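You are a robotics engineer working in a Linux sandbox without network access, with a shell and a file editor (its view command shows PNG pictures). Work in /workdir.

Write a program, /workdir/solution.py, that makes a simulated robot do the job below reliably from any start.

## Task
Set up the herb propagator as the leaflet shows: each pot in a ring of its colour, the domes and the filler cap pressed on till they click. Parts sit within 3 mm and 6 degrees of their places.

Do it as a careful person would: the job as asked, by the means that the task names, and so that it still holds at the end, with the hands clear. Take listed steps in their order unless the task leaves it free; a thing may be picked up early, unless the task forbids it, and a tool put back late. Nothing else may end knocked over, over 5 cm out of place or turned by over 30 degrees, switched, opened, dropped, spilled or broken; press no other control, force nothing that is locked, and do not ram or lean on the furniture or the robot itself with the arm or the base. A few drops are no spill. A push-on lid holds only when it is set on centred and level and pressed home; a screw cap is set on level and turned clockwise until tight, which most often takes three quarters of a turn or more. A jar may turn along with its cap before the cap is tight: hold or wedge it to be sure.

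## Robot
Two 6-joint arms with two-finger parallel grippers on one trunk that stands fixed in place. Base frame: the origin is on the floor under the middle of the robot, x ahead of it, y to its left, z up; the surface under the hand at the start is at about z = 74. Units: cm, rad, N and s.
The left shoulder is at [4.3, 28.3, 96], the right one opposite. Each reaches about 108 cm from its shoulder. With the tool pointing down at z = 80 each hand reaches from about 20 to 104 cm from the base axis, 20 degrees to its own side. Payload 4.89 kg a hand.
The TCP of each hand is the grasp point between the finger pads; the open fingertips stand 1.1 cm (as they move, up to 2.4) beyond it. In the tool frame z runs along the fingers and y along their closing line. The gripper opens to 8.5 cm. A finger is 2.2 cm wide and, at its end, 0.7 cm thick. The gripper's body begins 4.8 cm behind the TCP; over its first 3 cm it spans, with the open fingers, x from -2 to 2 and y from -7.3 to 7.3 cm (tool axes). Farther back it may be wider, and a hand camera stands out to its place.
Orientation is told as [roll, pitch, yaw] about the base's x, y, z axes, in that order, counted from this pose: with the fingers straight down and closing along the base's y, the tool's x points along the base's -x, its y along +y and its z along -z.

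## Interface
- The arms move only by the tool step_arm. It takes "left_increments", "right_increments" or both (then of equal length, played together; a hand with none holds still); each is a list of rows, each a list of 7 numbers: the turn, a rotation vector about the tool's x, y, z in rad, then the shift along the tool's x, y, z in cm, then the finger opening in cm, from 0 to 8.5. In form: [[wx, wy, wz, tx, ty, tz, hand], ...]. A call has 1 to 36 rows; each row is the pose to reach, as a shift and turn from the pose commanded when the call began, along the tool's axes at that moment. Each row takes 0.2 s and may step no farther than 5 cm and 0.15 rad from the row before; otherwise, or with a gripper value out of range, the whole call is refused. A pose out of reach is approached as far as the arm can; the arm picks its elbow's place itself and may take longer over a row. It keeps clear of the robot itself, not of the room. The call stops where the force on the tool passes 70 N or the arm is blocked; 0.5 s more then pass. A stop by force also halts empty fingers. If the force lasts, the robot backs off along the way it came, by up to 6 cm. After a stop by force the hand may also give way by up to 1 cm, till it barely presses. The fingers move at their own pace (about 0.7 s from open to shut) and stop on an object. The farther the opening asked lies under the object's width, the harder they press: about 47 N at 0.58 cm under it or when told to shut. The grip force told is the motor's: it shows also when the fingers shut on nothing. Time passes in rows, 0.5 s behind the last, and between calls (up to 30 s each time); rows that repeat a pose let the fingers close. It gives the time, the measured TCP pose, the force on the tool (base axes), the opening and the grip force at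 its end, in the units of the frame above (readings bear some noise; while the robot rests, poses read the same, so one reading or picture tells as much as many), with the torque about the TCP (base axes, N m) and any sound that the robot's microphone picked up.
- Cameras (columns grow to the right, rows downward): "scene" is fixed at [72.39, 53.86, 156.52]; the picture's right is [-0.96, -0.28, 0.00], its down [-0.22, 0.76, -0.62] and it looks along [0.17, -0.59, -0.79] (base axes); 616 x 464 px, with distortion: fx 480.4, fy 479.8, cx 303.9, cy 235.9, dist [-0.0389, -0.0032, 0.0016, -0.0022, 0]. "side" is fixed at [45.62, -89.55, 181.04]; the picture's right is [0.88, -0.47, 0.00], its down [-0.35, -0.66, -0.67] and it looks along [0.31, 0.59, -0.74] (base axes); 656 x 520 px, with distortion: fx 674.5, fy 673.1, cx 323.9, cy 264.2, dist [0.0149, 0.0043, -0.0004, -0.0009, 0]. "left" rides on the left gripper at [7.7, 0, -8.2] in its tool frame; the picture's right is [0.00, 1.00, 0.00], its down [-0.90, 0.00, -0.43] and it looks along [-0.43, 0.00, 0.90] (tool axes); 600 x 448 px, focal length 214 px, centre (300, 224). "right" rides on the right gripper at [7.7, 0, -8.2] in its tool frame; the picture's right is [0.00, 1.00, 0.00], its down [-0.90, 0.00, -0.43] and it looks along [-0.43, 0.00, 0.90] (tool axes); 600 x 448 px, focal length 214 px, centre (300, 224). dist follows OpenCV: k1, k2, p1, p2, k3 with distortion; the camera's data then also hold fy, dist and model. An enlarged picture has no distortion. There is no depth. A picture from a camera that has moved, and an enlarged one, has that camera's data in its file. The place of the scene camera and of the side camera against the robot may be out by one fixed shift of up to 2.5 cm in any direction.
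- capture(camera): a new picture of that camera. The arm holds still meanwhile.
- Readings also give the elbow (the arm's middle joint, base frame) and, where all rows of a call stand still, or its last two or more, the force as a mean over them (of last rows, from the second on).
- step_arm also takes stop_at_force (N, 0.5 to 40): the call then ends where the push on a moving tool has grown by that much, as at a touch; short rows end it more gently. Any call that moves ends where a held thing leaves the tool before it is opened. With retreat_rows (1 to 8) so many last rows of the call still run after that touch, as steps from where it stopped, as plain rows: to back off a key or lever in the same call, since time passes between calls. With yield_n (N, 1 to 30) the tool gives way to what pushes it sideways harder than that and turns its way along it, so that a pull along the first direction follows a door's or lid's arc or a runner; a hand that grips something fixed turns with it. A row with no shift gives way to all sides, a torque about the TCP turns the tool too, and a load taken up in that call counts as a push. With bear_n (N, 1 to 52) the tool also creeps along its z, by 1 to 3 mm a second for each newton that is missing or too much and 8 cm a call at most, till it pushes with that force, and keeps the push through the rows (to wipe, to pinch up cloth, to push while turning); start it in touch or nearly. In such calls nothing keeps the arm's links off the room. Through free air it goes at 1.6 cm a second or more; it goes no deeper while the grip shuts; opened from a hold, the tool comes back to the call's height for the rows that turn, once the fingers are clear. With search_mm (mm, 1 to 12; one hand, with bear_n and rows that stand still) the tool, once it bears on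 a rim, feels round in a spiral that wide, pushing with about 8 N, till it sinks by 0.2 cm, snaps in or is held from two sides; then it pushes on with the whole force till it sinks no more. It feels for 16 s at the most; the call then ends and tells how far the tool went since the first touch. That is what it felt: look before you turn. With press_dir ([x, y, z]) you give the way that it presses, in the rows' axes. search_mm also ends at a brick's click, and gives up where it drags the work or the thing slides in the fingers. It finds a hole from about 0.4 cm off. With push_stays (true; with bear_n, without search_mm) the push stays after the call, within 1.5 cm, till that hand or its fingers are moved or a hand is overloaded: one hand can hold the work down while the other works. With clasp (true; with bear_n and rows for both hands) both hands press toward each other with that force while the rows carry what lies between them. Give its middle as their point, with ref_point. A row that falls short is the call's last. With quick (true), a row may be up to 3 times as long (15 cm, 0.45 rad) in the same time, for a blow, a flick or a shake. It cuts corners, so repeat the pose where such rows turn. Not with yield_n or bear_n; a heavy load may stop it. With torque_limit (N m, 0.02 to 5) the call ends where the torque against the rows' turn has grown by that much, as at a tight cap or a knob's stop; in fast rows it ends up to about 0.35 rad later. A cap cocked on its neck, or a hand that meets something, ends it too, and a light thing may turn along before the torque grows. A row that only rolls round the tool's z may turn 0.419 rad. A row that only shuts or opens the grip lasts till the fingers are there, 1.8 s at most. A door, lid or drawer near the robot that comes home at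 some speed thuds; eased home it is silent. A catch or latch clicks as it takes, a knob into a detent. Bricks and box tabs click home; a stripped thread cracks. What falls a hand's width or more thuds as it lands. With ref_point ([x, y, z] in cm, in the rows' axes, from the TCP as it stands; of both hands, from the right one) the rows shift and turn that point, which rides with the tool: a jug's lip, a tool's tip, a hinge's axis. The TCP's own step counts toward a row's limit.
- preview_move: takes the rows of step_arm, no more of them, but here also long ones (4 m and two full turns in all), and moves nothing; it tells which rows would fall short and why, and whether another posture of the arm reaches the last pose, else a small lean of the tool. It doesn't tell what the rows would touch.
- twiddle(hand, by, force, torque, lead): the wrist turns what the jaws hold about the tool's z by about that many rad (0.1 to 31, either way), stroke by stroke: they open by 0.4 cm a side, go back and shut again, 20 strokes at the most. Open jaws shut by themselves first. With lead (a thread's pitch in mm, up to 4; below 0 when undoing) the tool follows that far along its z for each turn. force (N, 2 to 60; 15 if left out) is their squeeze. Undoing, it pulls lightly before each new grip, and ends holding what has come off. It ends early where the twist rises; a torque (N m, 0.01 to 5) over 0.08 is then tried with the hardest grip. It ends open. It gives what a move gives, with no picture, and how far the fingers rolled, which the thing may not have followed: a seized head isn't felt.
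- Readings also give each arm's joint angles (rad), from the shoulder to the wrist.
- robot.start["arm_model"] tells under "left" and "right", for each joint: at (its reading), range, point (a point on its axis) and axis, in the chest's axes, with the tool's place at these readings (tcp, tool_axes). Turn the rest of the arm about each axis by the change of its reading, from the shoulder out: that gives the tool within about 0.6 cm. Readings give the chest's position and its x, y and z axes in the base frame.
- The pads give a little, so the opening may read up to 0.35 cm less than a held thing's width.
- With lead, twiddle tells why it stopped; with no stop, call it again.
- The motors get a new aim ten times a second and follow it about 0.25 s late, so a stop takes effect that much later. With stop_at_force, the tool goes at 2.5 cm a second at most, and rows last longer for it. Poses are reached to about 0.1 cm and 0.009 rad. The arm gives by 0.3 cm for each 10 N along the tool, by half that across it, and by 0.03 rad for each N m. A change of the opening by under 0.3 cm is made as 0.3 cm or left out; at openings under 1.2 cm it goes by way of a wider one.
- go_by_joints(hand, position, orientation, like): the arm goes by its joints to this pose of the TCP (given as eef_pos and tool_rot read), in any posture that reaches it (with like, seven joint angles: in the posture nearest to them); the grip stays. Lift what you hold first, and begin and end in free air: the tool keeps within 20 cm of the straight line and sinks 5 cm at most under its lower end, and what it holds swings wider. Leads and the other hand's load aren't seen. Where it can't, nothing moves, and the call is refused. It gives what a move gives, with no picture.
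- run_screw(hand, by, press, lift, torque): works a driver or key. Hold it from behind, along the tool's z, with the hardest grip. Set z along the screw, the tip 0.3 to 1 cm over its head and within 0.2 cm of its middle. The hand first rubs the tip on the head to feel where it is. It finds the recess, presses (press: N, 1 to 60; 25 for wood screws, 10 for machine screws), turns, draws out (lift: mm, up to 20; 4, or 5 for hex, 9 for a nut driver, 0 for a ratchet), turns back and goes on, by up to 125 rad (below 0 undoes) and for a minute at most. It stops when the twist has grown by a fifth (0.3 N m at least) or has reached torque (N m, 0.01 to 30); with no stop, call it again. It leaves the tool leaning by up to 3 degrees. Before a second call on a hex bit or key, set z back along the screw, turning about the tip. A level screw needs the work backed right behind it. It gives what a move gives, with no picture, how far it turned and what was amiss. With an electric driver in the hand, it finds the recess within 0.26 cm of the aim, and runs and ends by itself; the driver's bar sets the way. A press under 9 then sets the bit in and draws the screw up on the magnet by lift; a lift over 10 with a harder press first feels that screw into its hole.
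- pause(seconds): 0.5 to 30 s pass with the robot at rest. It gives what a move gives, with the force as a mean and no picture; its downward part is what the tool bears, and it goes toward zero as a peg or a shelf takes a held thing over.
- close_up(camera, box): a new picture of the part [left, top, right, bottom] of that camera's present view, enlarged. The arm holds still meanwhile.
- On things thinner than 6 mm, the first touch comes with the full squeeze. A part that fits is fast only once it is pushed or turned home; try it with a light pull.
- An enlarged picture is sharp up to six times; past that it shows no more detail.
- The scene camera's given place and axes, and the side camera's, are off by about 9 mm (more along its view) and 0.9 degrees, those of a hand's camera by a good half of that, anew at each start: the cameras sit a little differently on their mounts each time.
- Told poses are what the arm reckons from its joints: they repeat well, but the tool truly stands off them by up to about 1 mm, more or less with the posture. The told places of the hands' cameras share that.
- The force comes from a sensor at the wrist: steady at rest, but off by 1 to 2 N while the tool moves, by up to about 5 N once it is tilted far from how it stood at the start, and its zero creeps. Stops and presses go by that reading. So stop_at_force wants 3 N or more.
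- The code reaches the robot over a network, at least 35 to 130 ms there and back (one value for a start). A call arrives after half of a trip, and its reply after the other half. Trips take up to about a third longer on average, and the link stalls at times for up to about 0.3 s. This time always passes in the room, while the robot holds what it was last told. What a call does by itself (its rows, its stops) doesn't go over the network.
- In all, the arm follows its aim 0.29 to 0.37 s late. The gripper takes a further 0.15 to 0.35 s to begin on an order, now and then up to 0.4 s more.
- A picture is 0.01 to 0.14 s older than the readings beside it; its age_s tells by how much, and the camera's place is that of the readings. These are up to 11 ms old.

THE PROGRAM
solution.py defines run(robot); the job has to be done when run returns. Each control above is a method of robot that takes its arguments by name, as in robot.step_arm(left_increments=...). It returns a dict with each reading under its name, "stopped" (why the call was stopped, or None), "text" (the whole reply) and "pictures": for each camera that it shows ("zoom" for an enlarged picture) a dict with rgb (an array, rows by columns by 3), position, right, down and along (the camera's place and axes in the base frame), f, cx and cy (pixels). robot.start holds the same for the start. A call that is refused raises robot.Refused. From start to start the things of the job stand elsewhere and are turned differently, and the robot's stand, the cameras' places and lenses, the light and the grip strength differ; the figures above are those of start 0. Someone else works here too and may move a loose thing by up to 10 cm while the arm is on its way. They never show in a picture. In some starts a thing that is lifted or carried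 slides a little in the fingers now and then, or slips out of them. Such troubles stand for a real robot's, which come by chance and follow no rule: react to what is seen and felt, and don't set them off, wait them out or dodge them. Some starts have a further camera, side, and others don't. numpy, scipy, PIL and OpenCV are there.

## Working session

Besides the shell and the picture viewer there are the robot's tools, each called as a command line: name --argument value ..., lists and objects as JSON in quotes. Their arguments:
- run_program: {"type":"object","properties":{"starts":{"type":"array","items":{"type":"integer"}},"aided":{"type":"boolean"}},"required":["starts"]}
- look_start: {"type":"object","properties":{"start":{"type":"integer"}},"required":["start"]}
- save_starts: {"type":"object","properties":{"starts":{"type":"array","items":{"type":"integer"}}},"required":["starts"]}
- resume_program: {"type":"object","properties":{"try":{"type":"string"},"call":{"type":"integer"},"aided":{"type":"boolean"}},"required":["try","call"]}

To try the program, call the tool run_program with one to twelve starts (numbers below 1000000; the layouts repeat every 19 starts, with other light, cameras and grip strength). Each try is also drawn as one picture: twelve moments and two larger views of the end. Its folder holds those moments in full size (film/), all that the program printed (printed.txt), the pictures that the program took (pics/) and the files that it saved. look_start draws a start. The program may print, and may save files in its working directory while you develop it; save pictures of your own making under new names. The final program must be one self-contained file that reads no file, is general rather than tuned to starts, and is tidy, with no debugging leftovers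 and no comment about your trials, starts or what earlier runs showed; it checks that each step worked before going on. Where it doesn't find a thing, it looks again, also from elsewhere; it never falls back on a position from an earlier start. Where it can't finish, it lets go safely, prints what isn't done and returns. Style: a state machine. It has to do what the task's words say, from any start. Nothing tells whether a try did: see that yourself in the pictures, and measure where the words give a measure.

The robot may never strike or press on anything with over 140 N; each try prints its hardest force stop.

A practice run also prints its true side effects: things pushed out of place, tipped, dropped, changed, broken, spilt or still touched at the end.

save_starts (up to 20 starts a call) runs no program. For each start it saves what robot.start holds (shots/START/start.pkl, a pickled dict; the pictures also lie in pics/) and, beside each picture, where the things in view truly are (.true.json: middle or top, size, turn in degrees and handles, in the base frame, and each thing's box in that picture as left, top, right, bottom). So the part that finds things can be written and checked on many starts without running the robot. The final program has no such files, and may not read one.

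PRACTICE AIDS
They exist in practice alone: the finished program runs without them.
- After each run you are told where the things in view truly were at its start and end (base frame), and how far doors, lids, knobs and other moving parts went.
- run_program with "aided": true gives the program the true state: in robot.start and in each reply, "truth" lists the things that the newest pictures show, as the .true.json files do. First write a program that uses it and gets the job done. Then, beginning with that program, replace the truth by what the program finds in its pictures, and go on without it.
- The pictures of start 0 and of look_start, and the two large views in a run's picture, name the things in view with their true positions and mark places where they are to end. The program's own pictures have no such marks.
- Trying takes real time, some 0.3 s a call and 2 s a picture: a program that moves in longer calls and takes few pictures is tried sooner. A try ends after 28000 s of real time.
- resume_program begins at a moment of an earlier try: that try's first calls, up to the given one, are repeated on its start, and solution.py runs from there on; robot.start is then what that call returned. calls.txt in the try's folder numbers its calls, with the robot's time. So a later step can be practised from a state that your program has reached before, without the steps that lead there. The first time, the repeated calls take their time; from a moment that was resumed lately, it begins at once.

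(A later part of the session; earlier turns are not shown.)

```bash
cd /workdir; cut -c1-250 runs/007_start2/log.txt | sed -n '/find_trough/,$p'; echo; cut -c1-250 runs/007_start5/log.txt | sed -n '1,/== search/p'
```

```text
== find_trough call 11 t 18 real 23 None
   #12 25s l 24rows [74.78 -0.73 95.37] [ 0.    0.41 -3.03] F [0.6, 1.5, -0.2] gap 8.52 0.2 
      fit34 trough p5 s0.97 [82.81  7.06 77.57] d [-0.19 -0.44 -0.21] ax(deg) [1.1 0. ] yaw -92.31 ERR [-0.03  0.15 -0.23] tilt 0 yaw -92.0 
      fit35 trough p5 s0.33 [75.34  0.42 77.91] d [-1.16 -2.58  0.13] ax(deg) [-0.1  0.2] yaw -2.27 ERR [-7.46 -6.48  0.11] tilt 0 yaw -92.0 
      fit36 trough p5 s0.18 [ 81.98 -13.67  77.49] d [ 1.23  0.08 -0.29] ax(deg) [0. 0.] yaw -92.28 ERR [ -0.82 -20.57  -0.31] tilt 0 yaw -92.0 
   #14 27s l 4rows [78.38  6.66 91.02] [ 0.    0.25 -3.06] F [0.9, -0.3, -0.1] gap 8.52 0.0 
   #16 29s l 5rows [78.64  4.26 90.98] [ 0.    0.3  -2.56] F [0.1, 1.0, 0.2] gap 8.52 0.1 
      fit37 trough p7 s0.88 [82.78  6.75 77.76] d [-0.03 -0.3  -0.03] ax(deg) [0. 0.] yaw -92.45 ERR [-0.02 -0.15 -0.04] tilt 0 yaw -92.0 
== choose call 17 t 29 real 35 None
== approach call 17 t 29 real 35 ('deck', 'in the trough', 0)
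      grip left cost 1.87 pick [ 0.    0.2  -0.08] put [-0.   0.2 -1.7] [88.27 43.88 74.79]
   #18 34s l 22rows [89.58 43.98 84.65] [ 0.    0.21 -0.07] F [0.6, 0.2, 0.9] gap 3.29 0.0 
      fit38 yellow pot p8 s0.54 [85.12 47.04 73.24] d [ 0.12  0.04 -1.  ] ax(deg) [0. 0.] [ 0 48  0  7  0]/[ 0 48  0 11 37] ERR [-13.78  61.94  -1.16] tilt 0 
      fit39 yellow pot p8 s0.41 [85.19 41.09 73.26] d [ 0.19 -0.41 -0.98] ax(deg) [0. 0.] [ 0 36  0  5  0]/[ 0 47  0 18 30] ERR [-13.71  55.99  -1.14] tilt 0 
      fit40 dome p8 s0.26 [89.44 22.97 74.28] d [ 0.19 -0.28  0.05] ax(deg) [0. 0.] [11  0]/[31 38] ERR [ 5.74 37.87 -0.12] tilt 0 
      loose: deck [88.3 43.9 74.8]; filler cap [90.2 30.5 73.8]; orange pot [78.2 40.  74.3]; orange pot [77.2 47.2 73.6]; yellow pot [84.7 40.  74.2]; float [75.9 30.4 74.1]; gauge tube [82.9 30.6 74.4]; yellow pot [85.1 47.  73.2]
== choose call 19 t 34 real 41 ('deck', 'in the trough', 0)
== approach call 19 t 34 real 42 ('deck', 'in the trough', 0)
      grip left cost 1.79 pick [ 0.    0.2  -0.16] put [-0.    0.2  -1.79] [88.27 43.88 74.79]
   #20 36s l 2rows [89.56 43.97 85.49] [ 0.    0.21 -0.07] F [0.3, -0.6, 0.5] gap 3.29 0.2 
   #21 38s l 4rows [89.79 43.79 84.62] [ 0.    0.21 -0.17] F [1.0, -0.7, 1.1] gap 3.29 0.0 
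      fit41 orange pot p9 s0.27 [79.01 47.04 73.53] d [-0.49  0.04 -0.71] ax(deg) [-0.  0.] [ 0 14  0 10  0]/[ 0 36  0 17 31] ERR [-23.29  73.94  -0.87] tilt 0 
      fit42 yellow pot p9 s0.48 [85.26 41.14 73.29] d [ 0.01 -0.36 -0.95] ax(deg) [-0.  0.] [ 0 32  0 15  0]/[ 0 43  0 17 31] ERR [-13.64  56.04  -1.11] tilt 0 
      fit43 purple pot p9 s0.40 [90.94 41.34 74.21] d [-0.06 -0.16 -0.03] ax(deg) [-0.  0.] [ 0  8  0 13  0]/[ 0 22  0 13 11] ERR [-0.36 56.25 -0.19] tilt 0 
      fit44 dome p9 s0.34 [89.74 22.12 74.27] d [ 0.24 -0.13  0.03] ax(deg) [0. 0.] [17  0]/[39 37] ERR [ 6.04 37.02 -0.13] tilt 0 
      fit45 deck p10 s0.97 [88.26 43.88 74.79] d [-0.   -0.01  0.01] ax(deg) [ 0.1 -0. ] yaw 0.63 ERR [-0.04 -0.02  0.04] tilt 0 yaw 1.0 
== grasp call 23 t 38 real 45 ('deck', 'in the trough', 0)
   #24 43s l 18rows [89.78 43.82 77.82] [-0.    0.2  -0.17] F [0.5, 0.5, 0.5] gap 3.29 0.1 
      fit46 deck p11 s0.96 [88.25 43.89 74.79] d [-0.01  0.01  0.  ] ax(deg) [ 0.1 -0. ] yaw 0.61 ERR [-0.05 -0.01  0.04] tilt 0 yaw 1.0 
   #26 44s l 1rows [89.79 43.82 77.84] [-0.    0.2  -0.17] F [1.0, 0.2, 1.3] gap 1.97 37.9 
== carry call 26 t 44 real 50 ('deck', 'in the trough', 1)
   #27 46s l 6rows [89.81 43.79 89.54] [-0.    0.2  -0.17] F [0.6, 0.6, -1.3] gap 1.97 38.0 
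   #28 50s l 14rows [80.28 -5.77 91.43] [ 0.    0.2  -1.73] F [0.5, 0.5, -0.9] gap 1.97 37.5 ['left hand out of reach, approached as far as the arm can: row 14 (row 14: joint 3 at its end (1 is at the shou']
== align call 28 t 50 real 57 ('deck', 'in the trough', 1)
      fit47 trough p12 s0.00 [82.78  6.75 77.79] d [0. 0. 0.] ax(deg) [0. 0.] yaw -92.45 ERR [-0.02 -0.15 -0.01] tilt 0 yaw -92.0 
      fit48 trough p12 s0.15 [81.78  7.83 77.18] d [ 2.28  0.58 -0.6 ] ax(deg) [-0.  -0.1] yaw -88.18 ERR [-1.02  0.93 -0.62] tilt 0 yaw -92.0 
== finish call 29 t 50 real 58 ('deck', 'in the trough', 1)
   #30 54s l 15rows [ 54.21  48.14 105.03] [-0.    0.   -0.86] F [0.6, -0.5, -1.0] gap 1.97 38.1 
   #31 55s r 2rows [ 54.02 -47.97 105.01] [-0.   0.  -0.4] F [-0.1, 0.4, 0.4] gap 8.52 0.1 

== find_deck call 0 t 0 real 0 None
   #1 2s r 6rows [ 53.95 -48.05 105.08] [ 0.    0.   -0.37] F [0.9, -0.4, 0.3] gap 8.51 0.1 
   #2 7s l 22rows [75.45 26.75 95.33] [ 0.    0.4  -2.69] F [0.2, 0.0, 0.8] gap 8.51 0.0 
      fit0 deck p0 s0.99 [88.64 32.9  74.87] d [-0.11  0.15  0.07] ax(deg) [ 0.3 -0.1] yaw -0.16 ERR [0.15 0.4  0.12] tilt 0 yaw 0.0 
   #4 9s l 4rows [79.06 28.82 90.96] [ 0.    0.7  -2.74] F [0.1, -0.1, 0.1] gap 8.51 0.1 
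   #6 11s l 7rows [88.24 32.81 91.02] [-0.    0.   -2.74] F [0.4, -0.5, 0.5] gap 8.51 0.0 
   #8 15s l 13rows [83.31 30.87 91.04] [ 0.35  0.1  -1.54] F [0.6, -0.1, 0.1] gap 8.51 0.1 
   #10 18s l 14rows [84.53 33.96 90.97] [ 0.   -0.3  -0.24] F [0.2, -0.4, -0.2] gap 8.51 0.1 
      fit1 deck p4 s0.99 [88.54 32.38 74.89] d [-0.1  -0.53  0.09] ax(deg) [-0.1 -0. ] yaw -0.34 ERR [ 0.03 -0.12  0.14] tilt 0 yaw 0.0 mount [-0.47  0.31 -0.17]
      fit2 filler cap p1 s0.81 [90.31 18.85 73.79] d [ 0.56 -0.4  -0.55] ax(deg) [ 0. -0.] [63  0]/[72  0] ERR [ 0.31 -0.45 -0.61] tilt 0 
      fit3 orange pot p1 s0.57 [78.32 28.79 74.47] d [0.07 0.04 0.14] ax(deg) [ 0. -0.] [ 0 48  0  0 10]/[ 0 48  0  0 48] ERR [-17.58  61.39   0.07] tilt 0 
      fit4 dome p1 s0.47 [116.41   6.04  74.41] d [-0.34 -0.71  0.08] ax(deg) [-0.  0.] [28  0]/[48 39] ERR [32.71 30.94  0.01] tilt 0 
      fit5 dome p1 s0.25 [90.4  12.7  74.39] d [ 0.9  -0.3   0.05] ax(deg) [0. 0.] [15  0]/[48 37] ERR [ 6.7  37.6  -0.01] tilt 0 
      fit6 dome p1 s0.27 [91.28 11.52 74.36] d [0.28 0.02 0.02] ax(deg) [0. 0.] [16  0]/[48 37] ERR [ 7.58 36.42 -0.04] tilt 0 
      loose: deck [88.5 32.4 74.9]; filler cap [90.3 18.9 73.8]; orange pot [78.3 28.8 74.5]
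      fit7 orange pot p2 s0.47 [81.22 35.93 74.14] d [-0.28 -0.07 -0.19] ax(deg) [-0.  0.] [ 0 12  5 21  0]/[ 0 22  5 23 25] ERR [-14.68  68.53  -0.26] tilt 0 
      fit8 orange pot p2 s0.44 [81.24 30.03 74.23] d [-0.01  0.03 -0.1 ] ax(deg) [0. 0.] [ 0 10  5 21  1]/[ 0 22  9 22 26] ERR [-14.66  62.63  -0.17] tilt 0 
      fit9 yellow pot p2 s0.49 [87.39 35.89 74.2 ] d [-0.11 -0.11 -0.14] ax(deg) [0. 0.] [ 0 21  0 20  1]/[ 0 31  0 20 28] ERR [-19.11  71.99   0.2 ] tilt 0 
      fit10 yellow pot p2 s0.51 [87.39 29.97 74.19] d [-0.11 -0.03 -0.15] ax(deg) [0. 0.] [ 0 18  0 22  1]/[ 0 27  0 22 26] ERR [-19.11  66.07   0.19] tilt 0 
      fit11 purple pot p2 s0.48 [93.63 35.86 74.09] d [-0.12  0.11 -0.25] ax(deg) [-0.  0.] [ 0 48  0  0  1]/[ 0 48  0  0 48] ERR [ 2.33 60.76 -0.31] tilt 0 
      fit12 purple pot p2 s0.54 [93.59 29.81 74.03] d [-0.16 -0.19 -0.3 ] ax(deg) [0. 0.] [ 0 35  0 20  0]/[ 0 48  0 20 28] ERR [ 2.29 54.71 -0.37] tilt 0 
      loose: deck [88.5 32.4 74.9]; filler cap [90.3 18.9 73.8]; orange pot [78.3 28.8 74.5]; yellow pot [87.4 30.  74.2]; purple pot [93.6 29.8 74. ]
      fit13 orange pot p3 s0.62 [78.56 36.23 74.21] d [ 0.06 -0.02 -0.12] ax(deg) [-0. -0.] [ 0 48  0 10  5]/[ 0 48  0 10 38] ERR [-17.34  68.83  -0.19] tilt 0 
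      fit14 orange pot p3 s0.53 [78.54 30.26 74.21] d [ 0.04 -0.24 -0.12] ax(deg) [0. 0.] [ 0 25  0 20  1]/[ 0 33  0 20 28] ERR [-17.36  62.86  -0.19] tilt 0 
      fit15 yellow pot p3 s0.63 [84.94 36.19 74.15] d [ 0.19 -0.06 -0.18] ax(deg) [-0.  0.] [ 0 42  0 19  3]/[ 0 48  0 19 29] ERR [-21.56  72.29   0.15] tilt 0 
      fit16 yellow pot p3 s0.52 [84.83 30.25 74.25] d [ 0.08 -0.25 -0.09] ax(deg) [-0.  0.] [ 0 21  0 22  1]/[ 0 30  0 22 26] ERR [-21.67  66.35   0.25] tilt 0 
      fit17 purple pot p3 s0.41 [91.16 36.16 74.2 ] d [ 0.16 -0.09 -0.14] ax(deg) [-0. -0.] [ 0 15  0 17  0]/[ 0 25  0 22 26] ERR [-0.14 61.06 -0.2 ] tilt 0 
      fit18 purple pot p3 s0.44 [91.07 30.23 74.23] d [ 0.07 -0.02 -0.11] ax(deg) [-0.  0.] [ 0 14  0 20  0]/[ 0 24  0 23 25] ERR [-0.23 55.13 -0.17] tilt 0 
      fit19 dome p3 s0.35 [82.68 20.66 74.39] d [ 0.18 -0.34  0.05] ax(deg) [ 0. -0.] [21  0]/[48 37] ERR [-1.02 45.56 -0.01] tilt 0 
      fit20 dome p3 s0.33 [81.83 15.37 74.35] d [0.08 0.37 0.02] ax(deg) [-0. -0.] [19  5]/[48 38] ERR [-1.87 40.27 -0.05] tilt 0 
      fit21 dome p3 s0.30 [91.38 11.61 74.38] d [ 0.38 -0.39  0.04] ax(deg) [ 0. -0.] [18  0]/[48 39] ERR [ 7.68 36.51 -0.02] tilt 0 
      fit22 gauge tube p3 s0.30 [78.92 13.56 74.27] d [-0.33  0.56 -0.07] ax(deg) [0. 0.] [16  0  4]/[33  0 28] ERR [-4.08 -5.73 -0.13] tilt 0 
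      fit23 gauge tube p3 s0.67 [82.94 19.24 74.53] d [-0.06 -0.01  0.19] ax(deg) [ 0. -0.] [26 28 11]/[36 31 24] ERR [-0.06 -0.06  0.13] tilt 0 
      loose: deck [88.5 32.4 74.9]; filler cap [90.3 18.9 73.8]; orange pot [78.5 30.3 74.2]; purple pot [93.6 29.8 74. ]; orange pot [78.6 36.2 74.2]; yellow pot [84.9 36.2 74.2]; yellow pot [84.8 30.3 74.2]; gauge tube [82.9 19.2 74.5]
      fit24 orange pot p4 s0.50 [77.72 36.12 73.83] d [ 0.22  0.12 -0.51] ax(deg) [0. 0.] [ 0 48  0  3  0]/[ 0 48  0  8 40] ERR [-18.18  68.72  -0.57] tilt 0 
      fit25 orange pot p4 s0.35 [77.67 30.19 73.9 ] d [ 0.17 -0.31 -0.43] ax(deg) [0. 0.] [ 0 21  0  9  0]/[ 0 31  0 21 27] ERR [-18.23  62.79  -0.5 ] tilt 0 
      fit26 yellow pot p4 s0.41 [83.83 36.1  74.06] d [ 0.33  0.1  -0.28] ax(deg) [-0.  0.] [ 0 16  0 17  0]/[ 0 27  0 21 27] ERR [-22.67  72.2    0.06] tilt 0 
      fit27 yellow pot p4 s0.37 [83.74 30.3  74.1 ] d [ 0.24 -0.2  -0.23] ax(deg) [-0.  0.] [ 0 12  0 17  0]/[ 0 24  0 22 26] ERR [-22.76  66.4    0.1 ] tilt 0 
      fit28 purple pot p4 s0.37 [89.86 36.07 74.16] d [ 0.36  0.07 -0.18] ax(deg) [-0.  0.] [ 0  9 11 11  1]/[ 0 22 11 23 25] ERR [-1.44 60.97 -0.24] tilt 0 
      fit29 dome p4 s0.34 [ 90.72 -10.27  74.38] d [-0.03 -0.27  0.05] ax(deg) [-0.  0.] [15  0]/[32 39] ERR [ 7.02 14.63 -0.02] tilt 0 
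      fit30 dome p4 s0.30 [82.28 20.66 74.38] d [ 0.28 -0.34  0.04] ax(deg) [ 0. -0.] [18  0]/[48 37] ERR [-1.42 45.56 -0.02] tilt 0 
      fit31 dome p4 s0.40 [82.75 15.79 74.38] d [0.25 0.29 0.04] ax(deg) [-0. -0.] [23  4]/[48 38] ERR [-0.95 40.69 -0.02] tilt 0 
      fit32 dome p4 s0.33 [86.13 15.8  74.34] d [-0.37  0.3   0.01] ax(deg) [ 0. -0.] [19  3]/[48 38] ERR [ 2.43 40.7  -0.06] tilt 0 
      fit33 dome p4 s0.28 [90.97 11.99 74.4 ] d [ 0.47 -0.26  0.06] ax(deg) [0. 0.] [17  0]/[48 38] ERR [ 7.27 36.89  0.  ] tilt 0 
      fit34 dome p4 s0.45 [117.41  10.66  74.37] d [-0.09 -0.09  0.03] ax(deg) [-0.  0.] [27  0]/[48 39] ERR [33.71 35.56 -0.03] tilt 0 
      fit35 dome p4 s0.25 [90.91 -3.28 74.44] d [ 0.41 -0.53  0.11] ax(deg) [0. 0.] [15  0]/[48 38] ERR [ 7.21 21.62  0.04] tilt 0 
      fit36 dome p4 s0.53 [115.66   8.49  74.4 ] d [ 0.16 -0.01  0.06] ax(deg) [-0.  0.] [31  0]/[48 32] ERR [31.96 33.39 -0.  ] tilt 0 
      fit37 float p4 s0.77 [75.96 19.23 74.38] d [-0.04 -0.02  0.04] ax(deg) [-0. -0.] [41 41]/[41 60] ERR [-0.05 -0.07  0.03] tilt 0 
      loose: deck [88.5 32.4 74.9]; filler cap [90.3 18.9 73.8]; orange pot [78.5 30.3 74.2]; purple pot [93.6 29.8 74. ]; orange pot [78.6 36.2 74.2]; yellow pot [84.9 36.2 74.2]; yellow pot [84.8 30.3 74.2]; gauge tube [82.9 19.2 74.5]; dome [115.7
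== find_trough call 11 t 18 real 24 None
   #12 26s l 23rows [74.8  -0.87 95.43] [ 0.    0.41 -3.04] F [0.7, -0.5, -0.2] gap 8.51 0.1 
      fit38 trough p5 s0.91 [84.94 -3.08 77.96] d [-0.31  0.42  0.08] ax(deg) [0.7 0.4] yaw -90.44 ERR [-0.08 -0.09  0.16] tilt 0 yaw -90.0 
      fit39 trough p5 s0.32 [ 77.98 -10.25  77.63] d [-1.02 -2.5  -0.26] ax(deg) [-0.3  0.3] yaw -1.36 ERR [-7.01 -7.26 -0.17] tilt 0 yaw -90.0 
      fit40 trough p5 s0.25 [ 92.01 -10.35  77.66] d [ 0.26 -2.6  -0.22] ax(deg) [ 0.2 -0. ] yaw -177.74 ERR [ 7.   -7.35 -0.14] tilt 0 yaw -90.0 
   #14 28s l 3rows [80.44 -2.94 90.95] [0.   0.24 3.14] F [0.2, -0.6, -0.1] gap 8.51 0.0 
   #16 29s l 5rows [80.54 -5.49 91.02] [ 0.    0.31 -2.65] F [0.4, -0.5, 0.1] gap 8.51 0.0 
      fit41 trough p7 s0.76 [85.07 -3.08 77.89] d [ 0.13 -0.    0.01] ax(deg) [-0.  0.] yaw -90.33 ERR [ 0.07 -0.08  0.09] tilt 0 yaw -90.0 
== choose call 17 t 29 real 35 None
== search call 17 t 29 real 36 None
```

```bash
cd /workdir && cat build.sh && wc -l src/*.py && cat src/a_vision.py
```

```text
#!/bin/sh
# build.sh [dev]
cd /workdir; cat src/a_vision.py src/b_arm.py src/c_job.py > solution.py
[ "$1" = dev ] && cat src/dev.py >> solution.py
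python -m py_compile solution.py; wc -l solution.py
  592 src/a_vision.py
  220 src/b_arm.py
  480 src/c_job.py
   69 src/dev.py
 1361 total
"""Set up the herb propagator in the leaflet's order.

Deck into the trough, filler cap, six pots, six domes, gauge tube, float. The hand cameras
are calibrated on the deck's rings, and every part is found by fitting its outlines to
pictures: where it stands, how it sits in the fingers, and where it has ended up.
Units are cm, rad and N.
"""
import re
from dataclasses import dataclass, field
from functools import lru_cache

import cv2
import numpy as np
from scipy import ndimage
from scipy.spatial.transform import Rotation

UP = np.array([0.0, 0.0, 1.0])
TOOL_DOWN = np.diag([-1.0, 1.0, -1.0])
TABLE_ABOUT = 74.0
TRAY_HEIGHT = 0.4


# ---------------------------------------------------------------- geometry

def unit(vector):
    return vector / np.linalg.norm(vector, axis=-1, keepdims=True)


def wrap(angle):
    return (angle + np.pi) % (2 * np.pi) - np.pi


def ramp(value, zero, one):
    return np.clip((value - zero) / (one - zero), 0, 1)


def turn(vector):
    return Rotation.from_rotvec(vector).as_matrix()


def turn_vector(matrix):
    return Rotation.from_matrix(matrix).as_rotvec()


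def tool_axes(roll_pitch_yaw):
    return Rotation.from_euler("xyz", roll_pitch_yaw).as_matrix() @ TOOL_DOWN


def tool_angles(axes):
    return Rotation.from_matrix(axes @ TOOL_DOWN).as_euler("xyz")


def axes_along(axis):
    """Axes with the given z and a level y."""
    level = np.cross(UP, axis)
    level = unit(level) if np.linalg.norm(level) > 1e-6 else np.array([0.0, 1.0, 0.0])
    return np.column_stack([np.cross(level, axis), level, axis])


@dataclass
class Pose:
    at: np.ndarray
    axes: np.ndarray = field(default_factory=lambda: np.eye(3))

    def __matmul__(self, other):
        return Pose(self.point(other.at), self.axes @ other.axes)

    def point(self, local):
        return np.asarray(local, float) @ self.axes.T + self.at

    def local(self, point):
        return (point - self.at) @ self.axes

    def inverse(self):
        return Pose(-self.at @ self.axes, self.axes.T)

    def shifted(self, shift):
        return Pose(self.at + shift, self.axes)

    @property
    def axis(self):
        return self.axes[:, 2]

    @property
    def lean(self):
        return np.arccos(np.clip(self.axes[2, 2], -1, 1))

    @property
    def yaw(self):
        return np.arctan2(self.axes[1, 0], self.axes[0, 0])


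def place(x, y, z, yaw=0.0):
    return Pose(np.array([x, y, z], float), turn(yaw * UP))


@dataclass
class Solid:
    """A box, or a cylinder along its z, about the middle of its pose."""
    pose: Pose
    half: np.ndarray
    is_round: bool = False

    def placed(self, pose):
        return Solid(pose @ self.pose, self.half, self.is_round)

    @property
    def top(self):
        return self.pose.at[2] + np.abs(self.pose.axes[2]) @ self.half

    def distance(self, points):
        p = self.pose.local(points)
        if self.is_round:
            over = np.stack([np.hypot(p[..., 0], p[..., 1]), np.abs(p[..., 2])], -1) - self.half[1:]
        else:
            over = np.abs(p) - self.half
        return np.linalg.norm(np.maximum(over, 0), axis=-1) + np.minimum(over.max(-1), 0)

    def crossed(self, eye, points, margin=0.0, beyond=False):
        """Which sight lines pass through the solid before (or also beyond) their points."""
        start, way, half = self.pose.local(eye), (points - eye) @ self.pose.axes + 1e-9, self.half + margin
        low, high = (-half - start) / way, (half - start) / way
        near, far = np.minimum(low, high).max(1), np.maximum(low, high).min(1)
        if self.is_round:
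            square = (way[:, :2] ** 2).sum(1)
            middle = -(way[:, :2] @ start[:2]) / square
            spread = np.sqrt(np.maximum(middle ** 2 - (start[:2] @ start[:2] - half[0] ** 2) / square, 0))
            near, far = np.maximum(near, middle - spread), np.minimum(far, middle + spread)
        return (near < far) & (far > 0) & (beyond | (near < 1))

    def surface(self, spacing):
        """Points on the edges and faces."""
        counts = np.ceil(2 * self.half / spacing).astype(int) + 1
        if self.is_round:
            heights = np.linspace(-self.half[2], self.half[2], counts[2])
            points = lathe(*[(self.half[0], z) for z in heights], count=max(6, 3 * counts[0]))
        else:
            grid = np.stack(np.meshgrid(*[np.linspace(-1, 1, n) for n in counts]), -1).reshape(-1, 3)
            points = grid[np.abs(grid).max(1) == 1] * self.half
        return self.pose.point(points)


def cylinder(radius, low, high, x=0.0, y=0.0):
    return Solid(place(x, y, (low + high) / 2), np.array([radius, radius, (high - low) / 2]), True)


def block(length, width, low, high, x=0.0, y=0.0):
    return Solid(place(x, y, (low + high) / 2), np.array([length, width, high - low]) / 2)


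def lathe(*profile, x=0.0, y=0.0, count=72):
    angle = np.arange(count) * 2 * np.pi / count
    return np.vstack([np.column_stack([x + r * np.cos(angle), y + r * np.sin(angle), np.full(count, z)])
                      for r, z in profile])


def rounded_plate(length, width, radius, *heights):
    corner = lathe(*[(radius, z) for z in heights], count=26)
    return corner + np.sign(corner) * [length / 2 - radius, width / 2 - radius, 0]


# ---------------------------------------------------------------- the hand

CAMERA_SLANT = np.arcsin(0.43)
CAMERA_MOUNT = Pose(np.array([7.683, 0.0, -8.155]),
                    turn([0, -CAMERA_SLANT, 0]) @ np.array([[0.0, -1, 0], [1, 0, 0], [0, 0, 1]]))
PAD_HALF_WIDTH = 1.1


def fingertip(gap):
    """How far the fingertips stand beyond the TCP; they swing on a four-bar link."""
    return np.sqrt(5.75 ** 2 - (gap / 2 - 0.57) ** 2) - 3.3


def finger_solids(gap):
    """The fingers, their links and the palm in the tool frame."""
    half, tip = gap / 2, fingertip(gap)
    elbow = (5.9 + 0.15 * half, -6.5 - 0.6 * half)
    links = [((half + 0.38, tip), (half + 0.38, tip - 3.8), 0.36, PAD_HALF_WIDTH),
             ((half + 0.7, tip - 0.9), (half + 0.95, tip - 3.8), 0.4, 0.8),
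             ((half + 0.1, tip - 4.45), (half + 3.1, tip - 5.15), 0.65, 1.35),
             ((1.2, -8.2), (half + 0.8, tip - 3.95), 0.65, 1.95),
             ((half + 2.3, tip - 4.9), elbow, 0.6, 1.3),
             ((3.0, -8.35), elbow, 0.7, 1.3)]
    solids = [block(3.2, 4.8, -8.0, -4.8), block(6.6, 7.6, -14.0, -6.8)]
    for start, end, thick, wide in links:
        for side in (1, -1):
            a, b = np.array([0, side * start[0], start[1]]), np.array([0, side * end[0], end[1]])
            along = unit(b - a)
            axes = np.column_stack([[1, 0, 0], along, np.cross([1, 0, 0], along)])
            solids.append(Solid(Pose((a + b) / 2, axes), np.array([wide, np.linalg.norm(b - a) / 2, thick])))
    return solids


# ---------------------------------------------------------------- the parts

NEAR, FAR = -1, 1


@dataclass
class Outline:
    """The convex outline of some points, with the colours on its two sides.

    It counts only where it lies clear of the solids in apart; a flat one shows from above
    only, and with side set, only on its half near to or far from the camera. worth is how
    much it speaks against the part when it doesn't show.
    """
    points: np.ndarray
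    inside: str
    outside: str = None
    apart: tuple = ()
    flat: bool = False
    side: int = 0
    count: int = 48
    worth: float = 1.0


@dataclass
class Marks:
    """What gives a part away in a top view: (colour, weight, x, y) at one height, blurred."""
    height: float
    blur: float
    points: list
    yaws: tuple = (0.0,)


def ring_of(colour, weight, radius):
    return [(colour, weight / 8, x, y) for x, y, _ in lathe((radius, 0), count=8)]


def spot(colour, height, radius):
    return Marks(height, 0.25, ring_of(colour, 1, 0.6 * radius) + ring_of(colour, -1, 1.5 * radius + 0.9))


@dataclass(eq=False)
class Model:
    """A kind of part, with its z along its axis.

    band is the stretch of the axis that the pads may hold, width the part's width there and
    squeeze how much narrower the fingers are told to go. In its place it reaches down by
    depth into what takes it.
    """
    name: str
    outlines: list
    solids: list
    marks: Marks
    band: tuple = (0.0, 0.0)
    width: float = 0.0
    squeeze: float = 1.0
    depth: float = 0.0
    grip_x: float = 0.0
    clicks: bool = False

    @property
    def points(self):
        return np.vstack([solid.surface(3.0) for solid in self.solids])

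    @property
    def height(self):
        return self.points[:, 2].max()

    def placed(self, pose):
        return [solid.placed(pose) for solid in self.solids]


RINGS = [(colour, x, y) for colour, x in (("orange", -10.4), ("yellow", -2.8), ("purple", 4.8)) for y in (3.6, -3.6)]
FILL, LEVEL = (11.8, -3.6), (11.8, 3.6)
DECK_THICKNESS = 0.4
LEDGE_HEIGHT = 3.8


def trough_model():
    """The trough's frame is that of the deck on its ledges."""
    outline = Outline(rounded_plate(29.1, 15.1, 0.8, 0.1 - LEDGE_HEIGHT, 0.3), "green", count=200)
    walls = [block(29.2, 0.3, -LEDGE_HEIGHT, 0.4, y=y) for y in (7.45, -7.45)]
    walls += [block(0.3, 15.2, -LEDGE_HEIGHT, 0.4, x=x) for x in (14.45, -14.45)]
    marks = [("green", weight / 26, x, y) for weight, margin in ((1, -1.5), (-1, 2.5))
             for x, y, _ in rounded_plate(29.2 + 2 * margin, 15.2 + 2 * margin, 5.0, 0)]
    return Model("trough", [outline], walls, Marks(-1.5, 1.0, marks, np.radians(np.arange(-180, 0, 4))))


def deck_model():
    knob = cylinder(1.0, 0, 2.5, x=1.0)
    outlines = [Outline(lathe((2.9, 0), x=x, y=y), colour, "pale", (knob,), True) for colour, x, y in RINGS]
    outlines += [Outline(lathe((radius, 0), x=x, y=y), "darker", "pale", (), True, NEAR, 24)
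                 for radius, (x, y) in ((1.3, FILL), (0.9, LEVEL))]
    outlines.append(Outline(rounded_plate(28.4, 14.4, 0.5, 0.0), "lighter", None, (), True, FAR, 120))
    marks = [(colour, 2.5, x, y) for colour, x, y in RINGS]
    marks += [("pale", 0.2, x, y) for x, y in ((-6.6, 0), (1, 0), (8.6, 0), (12, 0), (9.2, 5.5), (9.2, -5.5))]
    return Model("deck", outlines, [block(28.4, 14.4, -DECK_THICKNESS, 0), knob],
                 Marks(0, 2.3, marks, np.radians(np.arange(-180, 180, 4))), (0.45, 2.4), 2.0, depth=0.8, grip_x=1.0)


def pot_model(colour):
    body, collar, neck = cylinder(1.9, 0, 3.0), cylinder(2.4, 3.0, 4.8), cylinder(2.1, 4.8, 5.4)
    outlines = [Outline(lathe((1.55, 0.0), (1.95, 3.0)), colour, apart=(collar,)),
                Outline(lathe((2.4, 3.0), (2.4, 4.8)), colour, apart=(body, neck)),
                Outline(lathe((2.15, 5.0), (2.0, 5.4)), colour, apart=(collar,)),
                Outline(lathe((1.85, 5.4)), "soil", colour, (), True, NEAR),
                Outline(lathe((1.85, 5.25)), "soil", colour, (), True, FAR)]
    marks = Marks(5.2, 0.25, ring_of(colour, 1.2, 2.15) + ring_of("soil", 1, 1.3) + ring_of(colour, -0.5, 4.0))
    return Model(colour + " pot", outlines, [body, collar, neck, cylinder(1.5, 5.4, 6.6)], marks, (3.25, 4.8), 4.8, 0.3, 3.0)


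def dome_model():
    wall, top, knob = cylinder(2.4, 0.3, 3.0), cylinder(1.8, 3.0, 4.2), cylinder(0.62, 4.2, 4.8)
    outlines = [Outline(lathe((0.64, 4.35), (0.64, 4.75), (0.6, 4.8)), "green"),
                Outline(lathe((2.45, 0.0), (2.45, 0.25)), "green", apart=(wall, top), count=72, worth=0.15)]
    return Model("dome", outlines, [cylinder(2.45, 0, 3.0), top, knob], spot("green", 4.7, 0.62),
                 (0.65, 2.7), 4.85, 0.4, 0.6, clicks=True)


def cap_model():
    plug, head = cylinder(1.17, 0, 0.8), cylinder(1.6, 0.8, 2.4)
    outlines = [Outline(lathe((1.6, 0.8), (1.6, 2.1), (1.4, 2.4)), "blue", apart=(plug,), count=72),
                Outline(lathe((1.17, 0.0), (1.17, 0.8)), "blue", apart=(head,))]
    return Model("filler cap", outlines, [plug, head], spot("blue", 2.0, 1.5), (1.1, 2.35), 3.2, depth=0.8, clicks=True)


def tube_model():
    lower, flange, upper = cylinder(0.83, 0, 3.2), cylinder(1.25, 3.2, 3.65), cylinder(0.83, 3.65, 7.6)
    outlines = [Outline(lathe((1.25, 3.2), (1.25, 3.65)), "green", apart=(upper,)),
                Outline(lathe((0.825, 3.65), (0.825, 7.6)), "glass", apart=(flange,)),
                Outline(lathe((0.825, 0.0), (0.825, 3.2)), "glass", apart=(flange, upper))]
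    marks = Marks(3.5, 0.25, ring_of("green", 1.4, 1.05) + ring_of("green", -1, 2.6))
    return Model("gauge tube", outlines, [lower, flange, upper], marks, (5.4, 7.5), 1.65, depth=3.2)


def float_model():
    shaft, tip = cylinder(0.5, 0, 7.9), cylinder(0.5, 7.9, 9.9)
    outlines = [Outline(lathe((0.48, 7.9), (0.48, 9.7), (0.36, 9.9)), "red"),
                Outline(lathe((0.5, 0.0), (0.5, 7.9)), "grey", apart=(tip,), count=72)]
    return Model("float", outlines, [shaft, tip], spot("red", 9.0, 0.5), (8.1, 9.75), 1.0, depth=7.8)


TROUGH, DECK, DOME, CAP, TUBE, FLOAT = trough_model(), deck_model(), dome_model(), cap_model(), tube_model(), float_model()
POTS = {colour: pot_model(colour) for colour in ("orange", "yellow", "purple")}


# ---------------------------------------------------------------- pictures

HUES = {"orange": (21, 14, 0.42), "yellow": (53, 11, 0.42), "purple": (272, 28, 0.25), "blue": (214, 16, 0.5),
        "green": (145, 27, 0.24), "red": (357, 13, 0.48), "glass": (205, 28, 0.12)}
GAMMA = 2.2


def to_hsv(rgb):
    return cv2.cvtColor(np.ascontiguousarray(rgb, np.float32), cv2.COLOR_RGB2HSV)


def likeness(hsv, colour):
    """How well white-balanced pixels match a named colour, from 0 to 1."""
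    hue, saturation, value = np.moveaxis(hsv, -1, 0)
    if colour == "pale":
        return ramp(saturation, 0.3, 0.15) * ramp(value, 0.35, 0.5)
    if colour == "grey":
        return ramp(saturation, 0.3, 0.15) * ramp(value, 0.25, 0.4)
    if colour == "soil":
        return ramp(value, 0.5, 0.38) * ramp(saturation, 0.68, 0.55)
    middle, spread, least = HUES[colour]
    off = np.abs((hue - middle + 180) % 360 - 180)
    return ramp(off, spread + 4, spread - 3) * ramp(saturation, least - 0.07, least + 0.07) * ramp(value, 0.07, 0.14)


def edge_likeness(inner, outer, outline):
    """How well pairs of pixels match the two sides of an outline."""
    a, b = to_hsv(inner), to_hsv(outer)
    if outline.inside == "darker":
        return ramp(a[..., 2] / (b[..., 2] + 1e-3), 0.9, 0.75) * likeness(b, outline.outside)
    if outline.inside == "lighter":
        return ramp(b[..., 2] / (a[..., 2] + 1e-3), 0.9, 0.75) * likeness(a, "pale")
    if outline.inside in ("grey", "glass"):
        return likeness(a, outline.inside)
    beside = likeness(b, outline.outside) if outline.outside else 1 - likeness(b, outline.inside)
    return likeness(a, outline.inside) * beside


@dataclass
class Camera:
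    """What has been learnt about a hand camera."""
    mount: Pose = field(default_factory=lambda: CAMERA_MOUNT)
    gain: np.ndarray = field(default_factory=lambda: np.ones(3, np.float32))
    calibrated: bool = False


class Picture:
    def __init__(self, shot, camera, gap):
        self.camera = camera
        self.pixels = shot["rgb"].astype(np.float32) / 255
        self.focal = shot["f"]
        self.centre = np.array([shot["cx"], shot["cy"]]) - 0.5
        self.size = np.array(self.pixels.shape[1::-1])
        told = Rotation.from_matrix(np.column_stack([shot["right"], shot["down"], shot["along"]])).as_matrix()
        self.tool = Pose(np.array(shot["position"], float), told) @ CAMERA_MOUNT.inverse()
        self.fingers = [solid.placed(self.tool) for solid in finger_solids(gap)]

    @property
    def eye(self):
        return self.tool @ self.camera.mount

    def project(self, points):
        p = self.eye.local(points)
        depth = np.maximum(p[:, 2], 0.1)
        return self.centre + self.focal * p[:, :2] / depth[:, None], depth

    def sample(self, uv):
        uv = uv.astype(np.float32)
        return cv2.remap(self.pixels, uv[..., 0], uv[..., 1], cv2.INTER_LINEAR, borderMode=cv2.BORDER_REPLICATE) * self.camera.gain

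    def shows(self, points, screens=()):
        uv, depth = self.project(points)
        seen = (depth > 1) & (uv > 3).all(1) & (uv < self.size - 4).all(1)
        eye = self.eye.at
        for solid in [*self.fingers, *screens]:
            seen[seen] = ~solid.crossed(eye, points[seen], 0.08)
        return seen


# ---------------------------------------------------------------- fitting outlines

@dataclass
class Edges:
    """Outline points (in the part's frame) with the edges that a picture shows for them."""
    picture: Picture
    points: np.ndarray
    normals: np.ndarray
    found: np.ndarray
    weights: np.ndarray
    outline: np.ndarray


def trace(picture, outline, pose):
    """Evenly spaced points of an outline as the picture sees it, with their outward normals."""
    uv, depth = picture.project(pose.point(outline.points))
    hull = cv2.convexHull(uv.astype(np.float32), returnPoints=False)[:, 0]
    first, second = hull, np.roll(hull, -1)
    sides = uv[second] - uv[first]
    lengths = np.linalg.norm(sides, axis=1) + 1e-9
    ends = np.cumsum(lengths)
    along = (np.arange(outline.count) + 0.5) * ends[-1] / outline.count
    k = np.searchsorted(ends, along)
    share = 1 - (ends[k] - along) / lengths[k]
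    share = share * depth[first[k]] / (share * depth[first[k]] + (1 - share) * depth[second[k]])
    points = outline.points[first[k]] * (1 - share[:, None]) + outline.points[second[k]] * share[:, None]
    normals = sides[k, ::-1] * [1, -1] / lengths[k, None]
    world, eye = pose.point(points), picture.eye.at
    keep = np.full(len(points), not outline.flat or (eye - world[0]) @ pose.axis > 0)
    for solid in outline.apart:
        keep &= ~solid.crossed(pose.local(eye), points, 0.03, beyond=True)
    if outline.side:
        rise = picture.project(world + 0.1 * pose.axis)[0] - picture.project(world)[0]
        keep &= outline.side * (rise * normals).sum(1) > 0
    return points[keep], normals[keep]


def find_edges(picture, uv, normals, outline, reach):
    """The best matching edge within reach (pixels) along each normal, and how well it matches."""
    step = max(0.5, reach / 20)
    side = max(2, int(round(2.0 / step)))
    span = int(np.ceil(reach / step)) + side
    offsets = np.arange(-span, span + 1) * step
    line = uv[:, None] + offsets[None, :, None] * normals[:, None]
    across = (normals[:, ::-1] * [1, -1])[:, None]
    profile = sum(picture.sample(line + shift * across) for shift in (-1.2, 0, 1.2)) / 3
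    inner, outer, middle = profile[:, :-2 * side], profile[:, 2 * side:], offsets[side:-side]
    contrast = np.linalg.norm(inner - outer, axis=2)
    match = edge_likeness(inner, outer, outline) * ramp(contrast, 0.03, 0.1)
    best = (match * np.sqrt(contrast) * np.exp(-0.5 * (middle / reach) ** 2)).argmax(1)
    rows, between, offset = np.arange(len(uv)), offsets[1:] - step / 2, middle[best]
    fall = np.maximum(-np.diff(np.einsum("nkc,nc->nk", profile ** GAMMA, (inner - outer)[rows, best])), 0) ** 2
    for _ in range(3):
        near = (fall + 1e-12) * np.exp(-0.5 * ((between - offset[:, None]) / (0.8 * side * step)) ** 2)
        offset = near @ between / near.sum(1)
    return uv + offset[:, None] * normals, match[rows, best]


def observe(picture, model, pose, reach, screens):
    traced = [trace(picture, outline, pose) for outline in model.outlines]
    points, normals = np.vstack([t[0] for t in traced]), np.vstack([t[1] for t in traced])
    index = np.repeat(np.arange(len(traced)), [len(t[0]) for t in traced])
    seen = picture.shows(pose.point(points), screens)
    points, normals, index = points[seen], normals[seen], index[seen]
    uv, depth = picture.project(pose.point(points))
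    weights = np.zeros(len(points))
    for k in np.unique(index):
        own = index == k
        pixels = np.clip(reach * picture.focal / depth[own].mean(), 2, 90)
        uv[own], weights[own] = find_edges(picture, uv[own], normals[own], model.outlines[k], pixels)
    return Edges(picture, points, normals, uv, weights, index)


def misfit(edges, pose):
    """Edge errors in pixels, their gradients by the points' places, and the points."""
    picture, world = edges.picture, pose.point(edges.points)
    uv, depth = picture.project(world)
    gradient = np.column_stack([picture.focal * edges.normals, -(edges.normals * (uv - picture.centre)).sum(1)])
    return ((uv - edges.found) * edges.normals).sum(1), gradient / depth[:, None] @ picture.eye.axes.T, world


@dataclass
class Fit:
    pose: Pose
    matched: np.ndarray
    seen: np.ndarray
    score: float


def fit(model, guess, pictures, slack, reach=0.6, screens=(), frame=None, camera=None):
    """Move a part from its guessed pose till its outlines lie on the pictures' edges.

    slack is the guess's uncertainty along and about the axes of frame. With a camera given,
    its place on the hand is fitted too.
    """
    frame = np.eye(3) if frame is None else frame
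    pivot = np.array([0, 0, sum(model.band) / 2])
    sigma = np.r_[slack, [1.0, 1.0, 1.0, 0.02, 0.02, 0.02] if camera else []]
    change, pose, mount = np.zeros(len(sigma)), guess, camera.mount if camera else None
    reaches = [reach] + [r for r in (1.0, 0.6, 0.35, 0.2, 0.12) if r < reach]
    for reach in reaches:
        views = [observe(picture, model, pose, reach, screens) for picture in pictures]
        for _ in range(4):
            normal, pull = np.diag(sigma ** -2.0), change / sigma ** 2
            for edges in views:
                error, gradient, world = misfit(edges, pose)
                columns = [gradient @ frame, np.cross(world - pose.point(pivot), gradient) @ frame]
                if camera:
                    tool, eye = edges.picture.tool, edges.picture.eye
                    columns += [-gradient @ tool.axes, -np.cross(world - eye.at, gradient) @ tool.axes]
                jacobian = np.hstack(columns)
                scale = np.maximum(0.6, 0.25 * reach * np.linalg.norm(gradient, axis=1))
                weight = edges.weights / (1 + (error / scale) ** 2) / (3 * scale ** 2)
                normal += jacobian.T @ (jacobian * weight[:, None])
                pull += jacobian.T @ (error * weight)
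            change -= np.linalg.solve(normal, pull)
            axes = turn(frame @ change[3:6]) @ guess.axes
            pose = Pose(guess.point(pivot) + frame @ change[:3] - axes @ pivot, axes)
            if camera:
                camera.mount = Pose(mount.at + change[6:9], turn(change[9:]) @ mount.axes)
    matched, seen = np.zeros((2, len(model.outlines)))
    for picture in pictures:
        edges = observe(picture, model, pose, 0.15, screens)
        error, gradient, _ = misfit(edges, pose)
        close = np.abs(error) < np.maximum(1.2, 0.07 * np.linalg.norm(gradient, axis=1))
        np.add.at(matched, edges.outline, close & (edges.weights > 0.3))
        np.add.at(seen, edges.outline, 1)
    worth = np.array([outline.worth for outline in model.outlines])
    return Fit(pose, matched, seen, matched @ worth / (seen @ worth + 6))


# ---------------------------------------------------------------- finding parts

CELL = 0.25
WORK_AREA = np.stack(np.meshgrid(np.arange(56, 118, CELL), np.arange(-72, 72, CELL), indexing="ij"), -1)


def top_view(picture, height):
    """The work area's colours, were everything at the given height."""
    points = np.dstack([WORK_AREA, np.full(WORK_AREA.shape[:2], height)])
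    uv, depth = picture.project(points.reshape(-1, 3))
    inside = (depth > 1) & (uv > 0).all(1) & (uv < picture.size).all(1)
    view = picture.sample(np.clip(uv, 0, 2000).reshape(WORK_AREA.shape))
    return to_hsv(view), inside.reshape(view.shape[:2])


def sightings(model, picture, height, count):
    """The poses, likeliest first, at which an upright part with its origin at that height may be."""
    marks = model.marks
    hsv, inside = top_view(picture, height + marks.height)
    maps = {colour: cv2.GaussianBlur(likeness(hsv, colour) * inside, (0, 0), marks.blur / CELL)
            for colour in {point[0] for point in marks.points}}
    best, best_yaw = np.zeros((2, *inside.shape), np.float32)
    for yaw in marks.yaws:
        sums, axes = dict.fromkeys(maps, 0), turn(yaw * UP)[:2, :2]
        for colour, weight, x, y in marks.points:
            sums[colour] += weight * np.roll(maps[colour], -np.round(axes @ [x, y] / CELL).astype(int), (0, 1))
        score = np.clip(list(sums.values()), 0, 1.5).prod(0) ** (1 / len(sums))
        best_yaw[score > best] = yaw
        best = np.maximum(best, score)
    peaks = np.argwhere((best > 0.25) & (best == ndimage.maximum_filter(best, 11)))
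    peaks = sorted(map(tuple, peaks), key=lambda cell: -best[cell])[:count]
    return [place(*WORK_AREA[cell], height, best_yaw[cell]) for cell in peaks]


def white_gain(picture, deck=None):
    """Gains that make the deck's white neutral or, till the deck is found, the palest things in view."""
    if deck is None:
        darkest = picture.pixels.min(2)
        white = picture.pixels[darkest >= np.percentile(darkest, 97)]
    else:
        points = deck.point([[x, y, 0] for x in (-13.6, -6.6, 8.6, 9.6, 13.6) for y in (-6.4, -5.8, -0.4, 0.4, 5.8, 6.4)])
        white = picture.sample(picture.project(points[picture.shows(points)])[0][None])[0] / picture.camera.gain
    return (0.92 / np.median(white, axis=0)).astype(np.float32)
```

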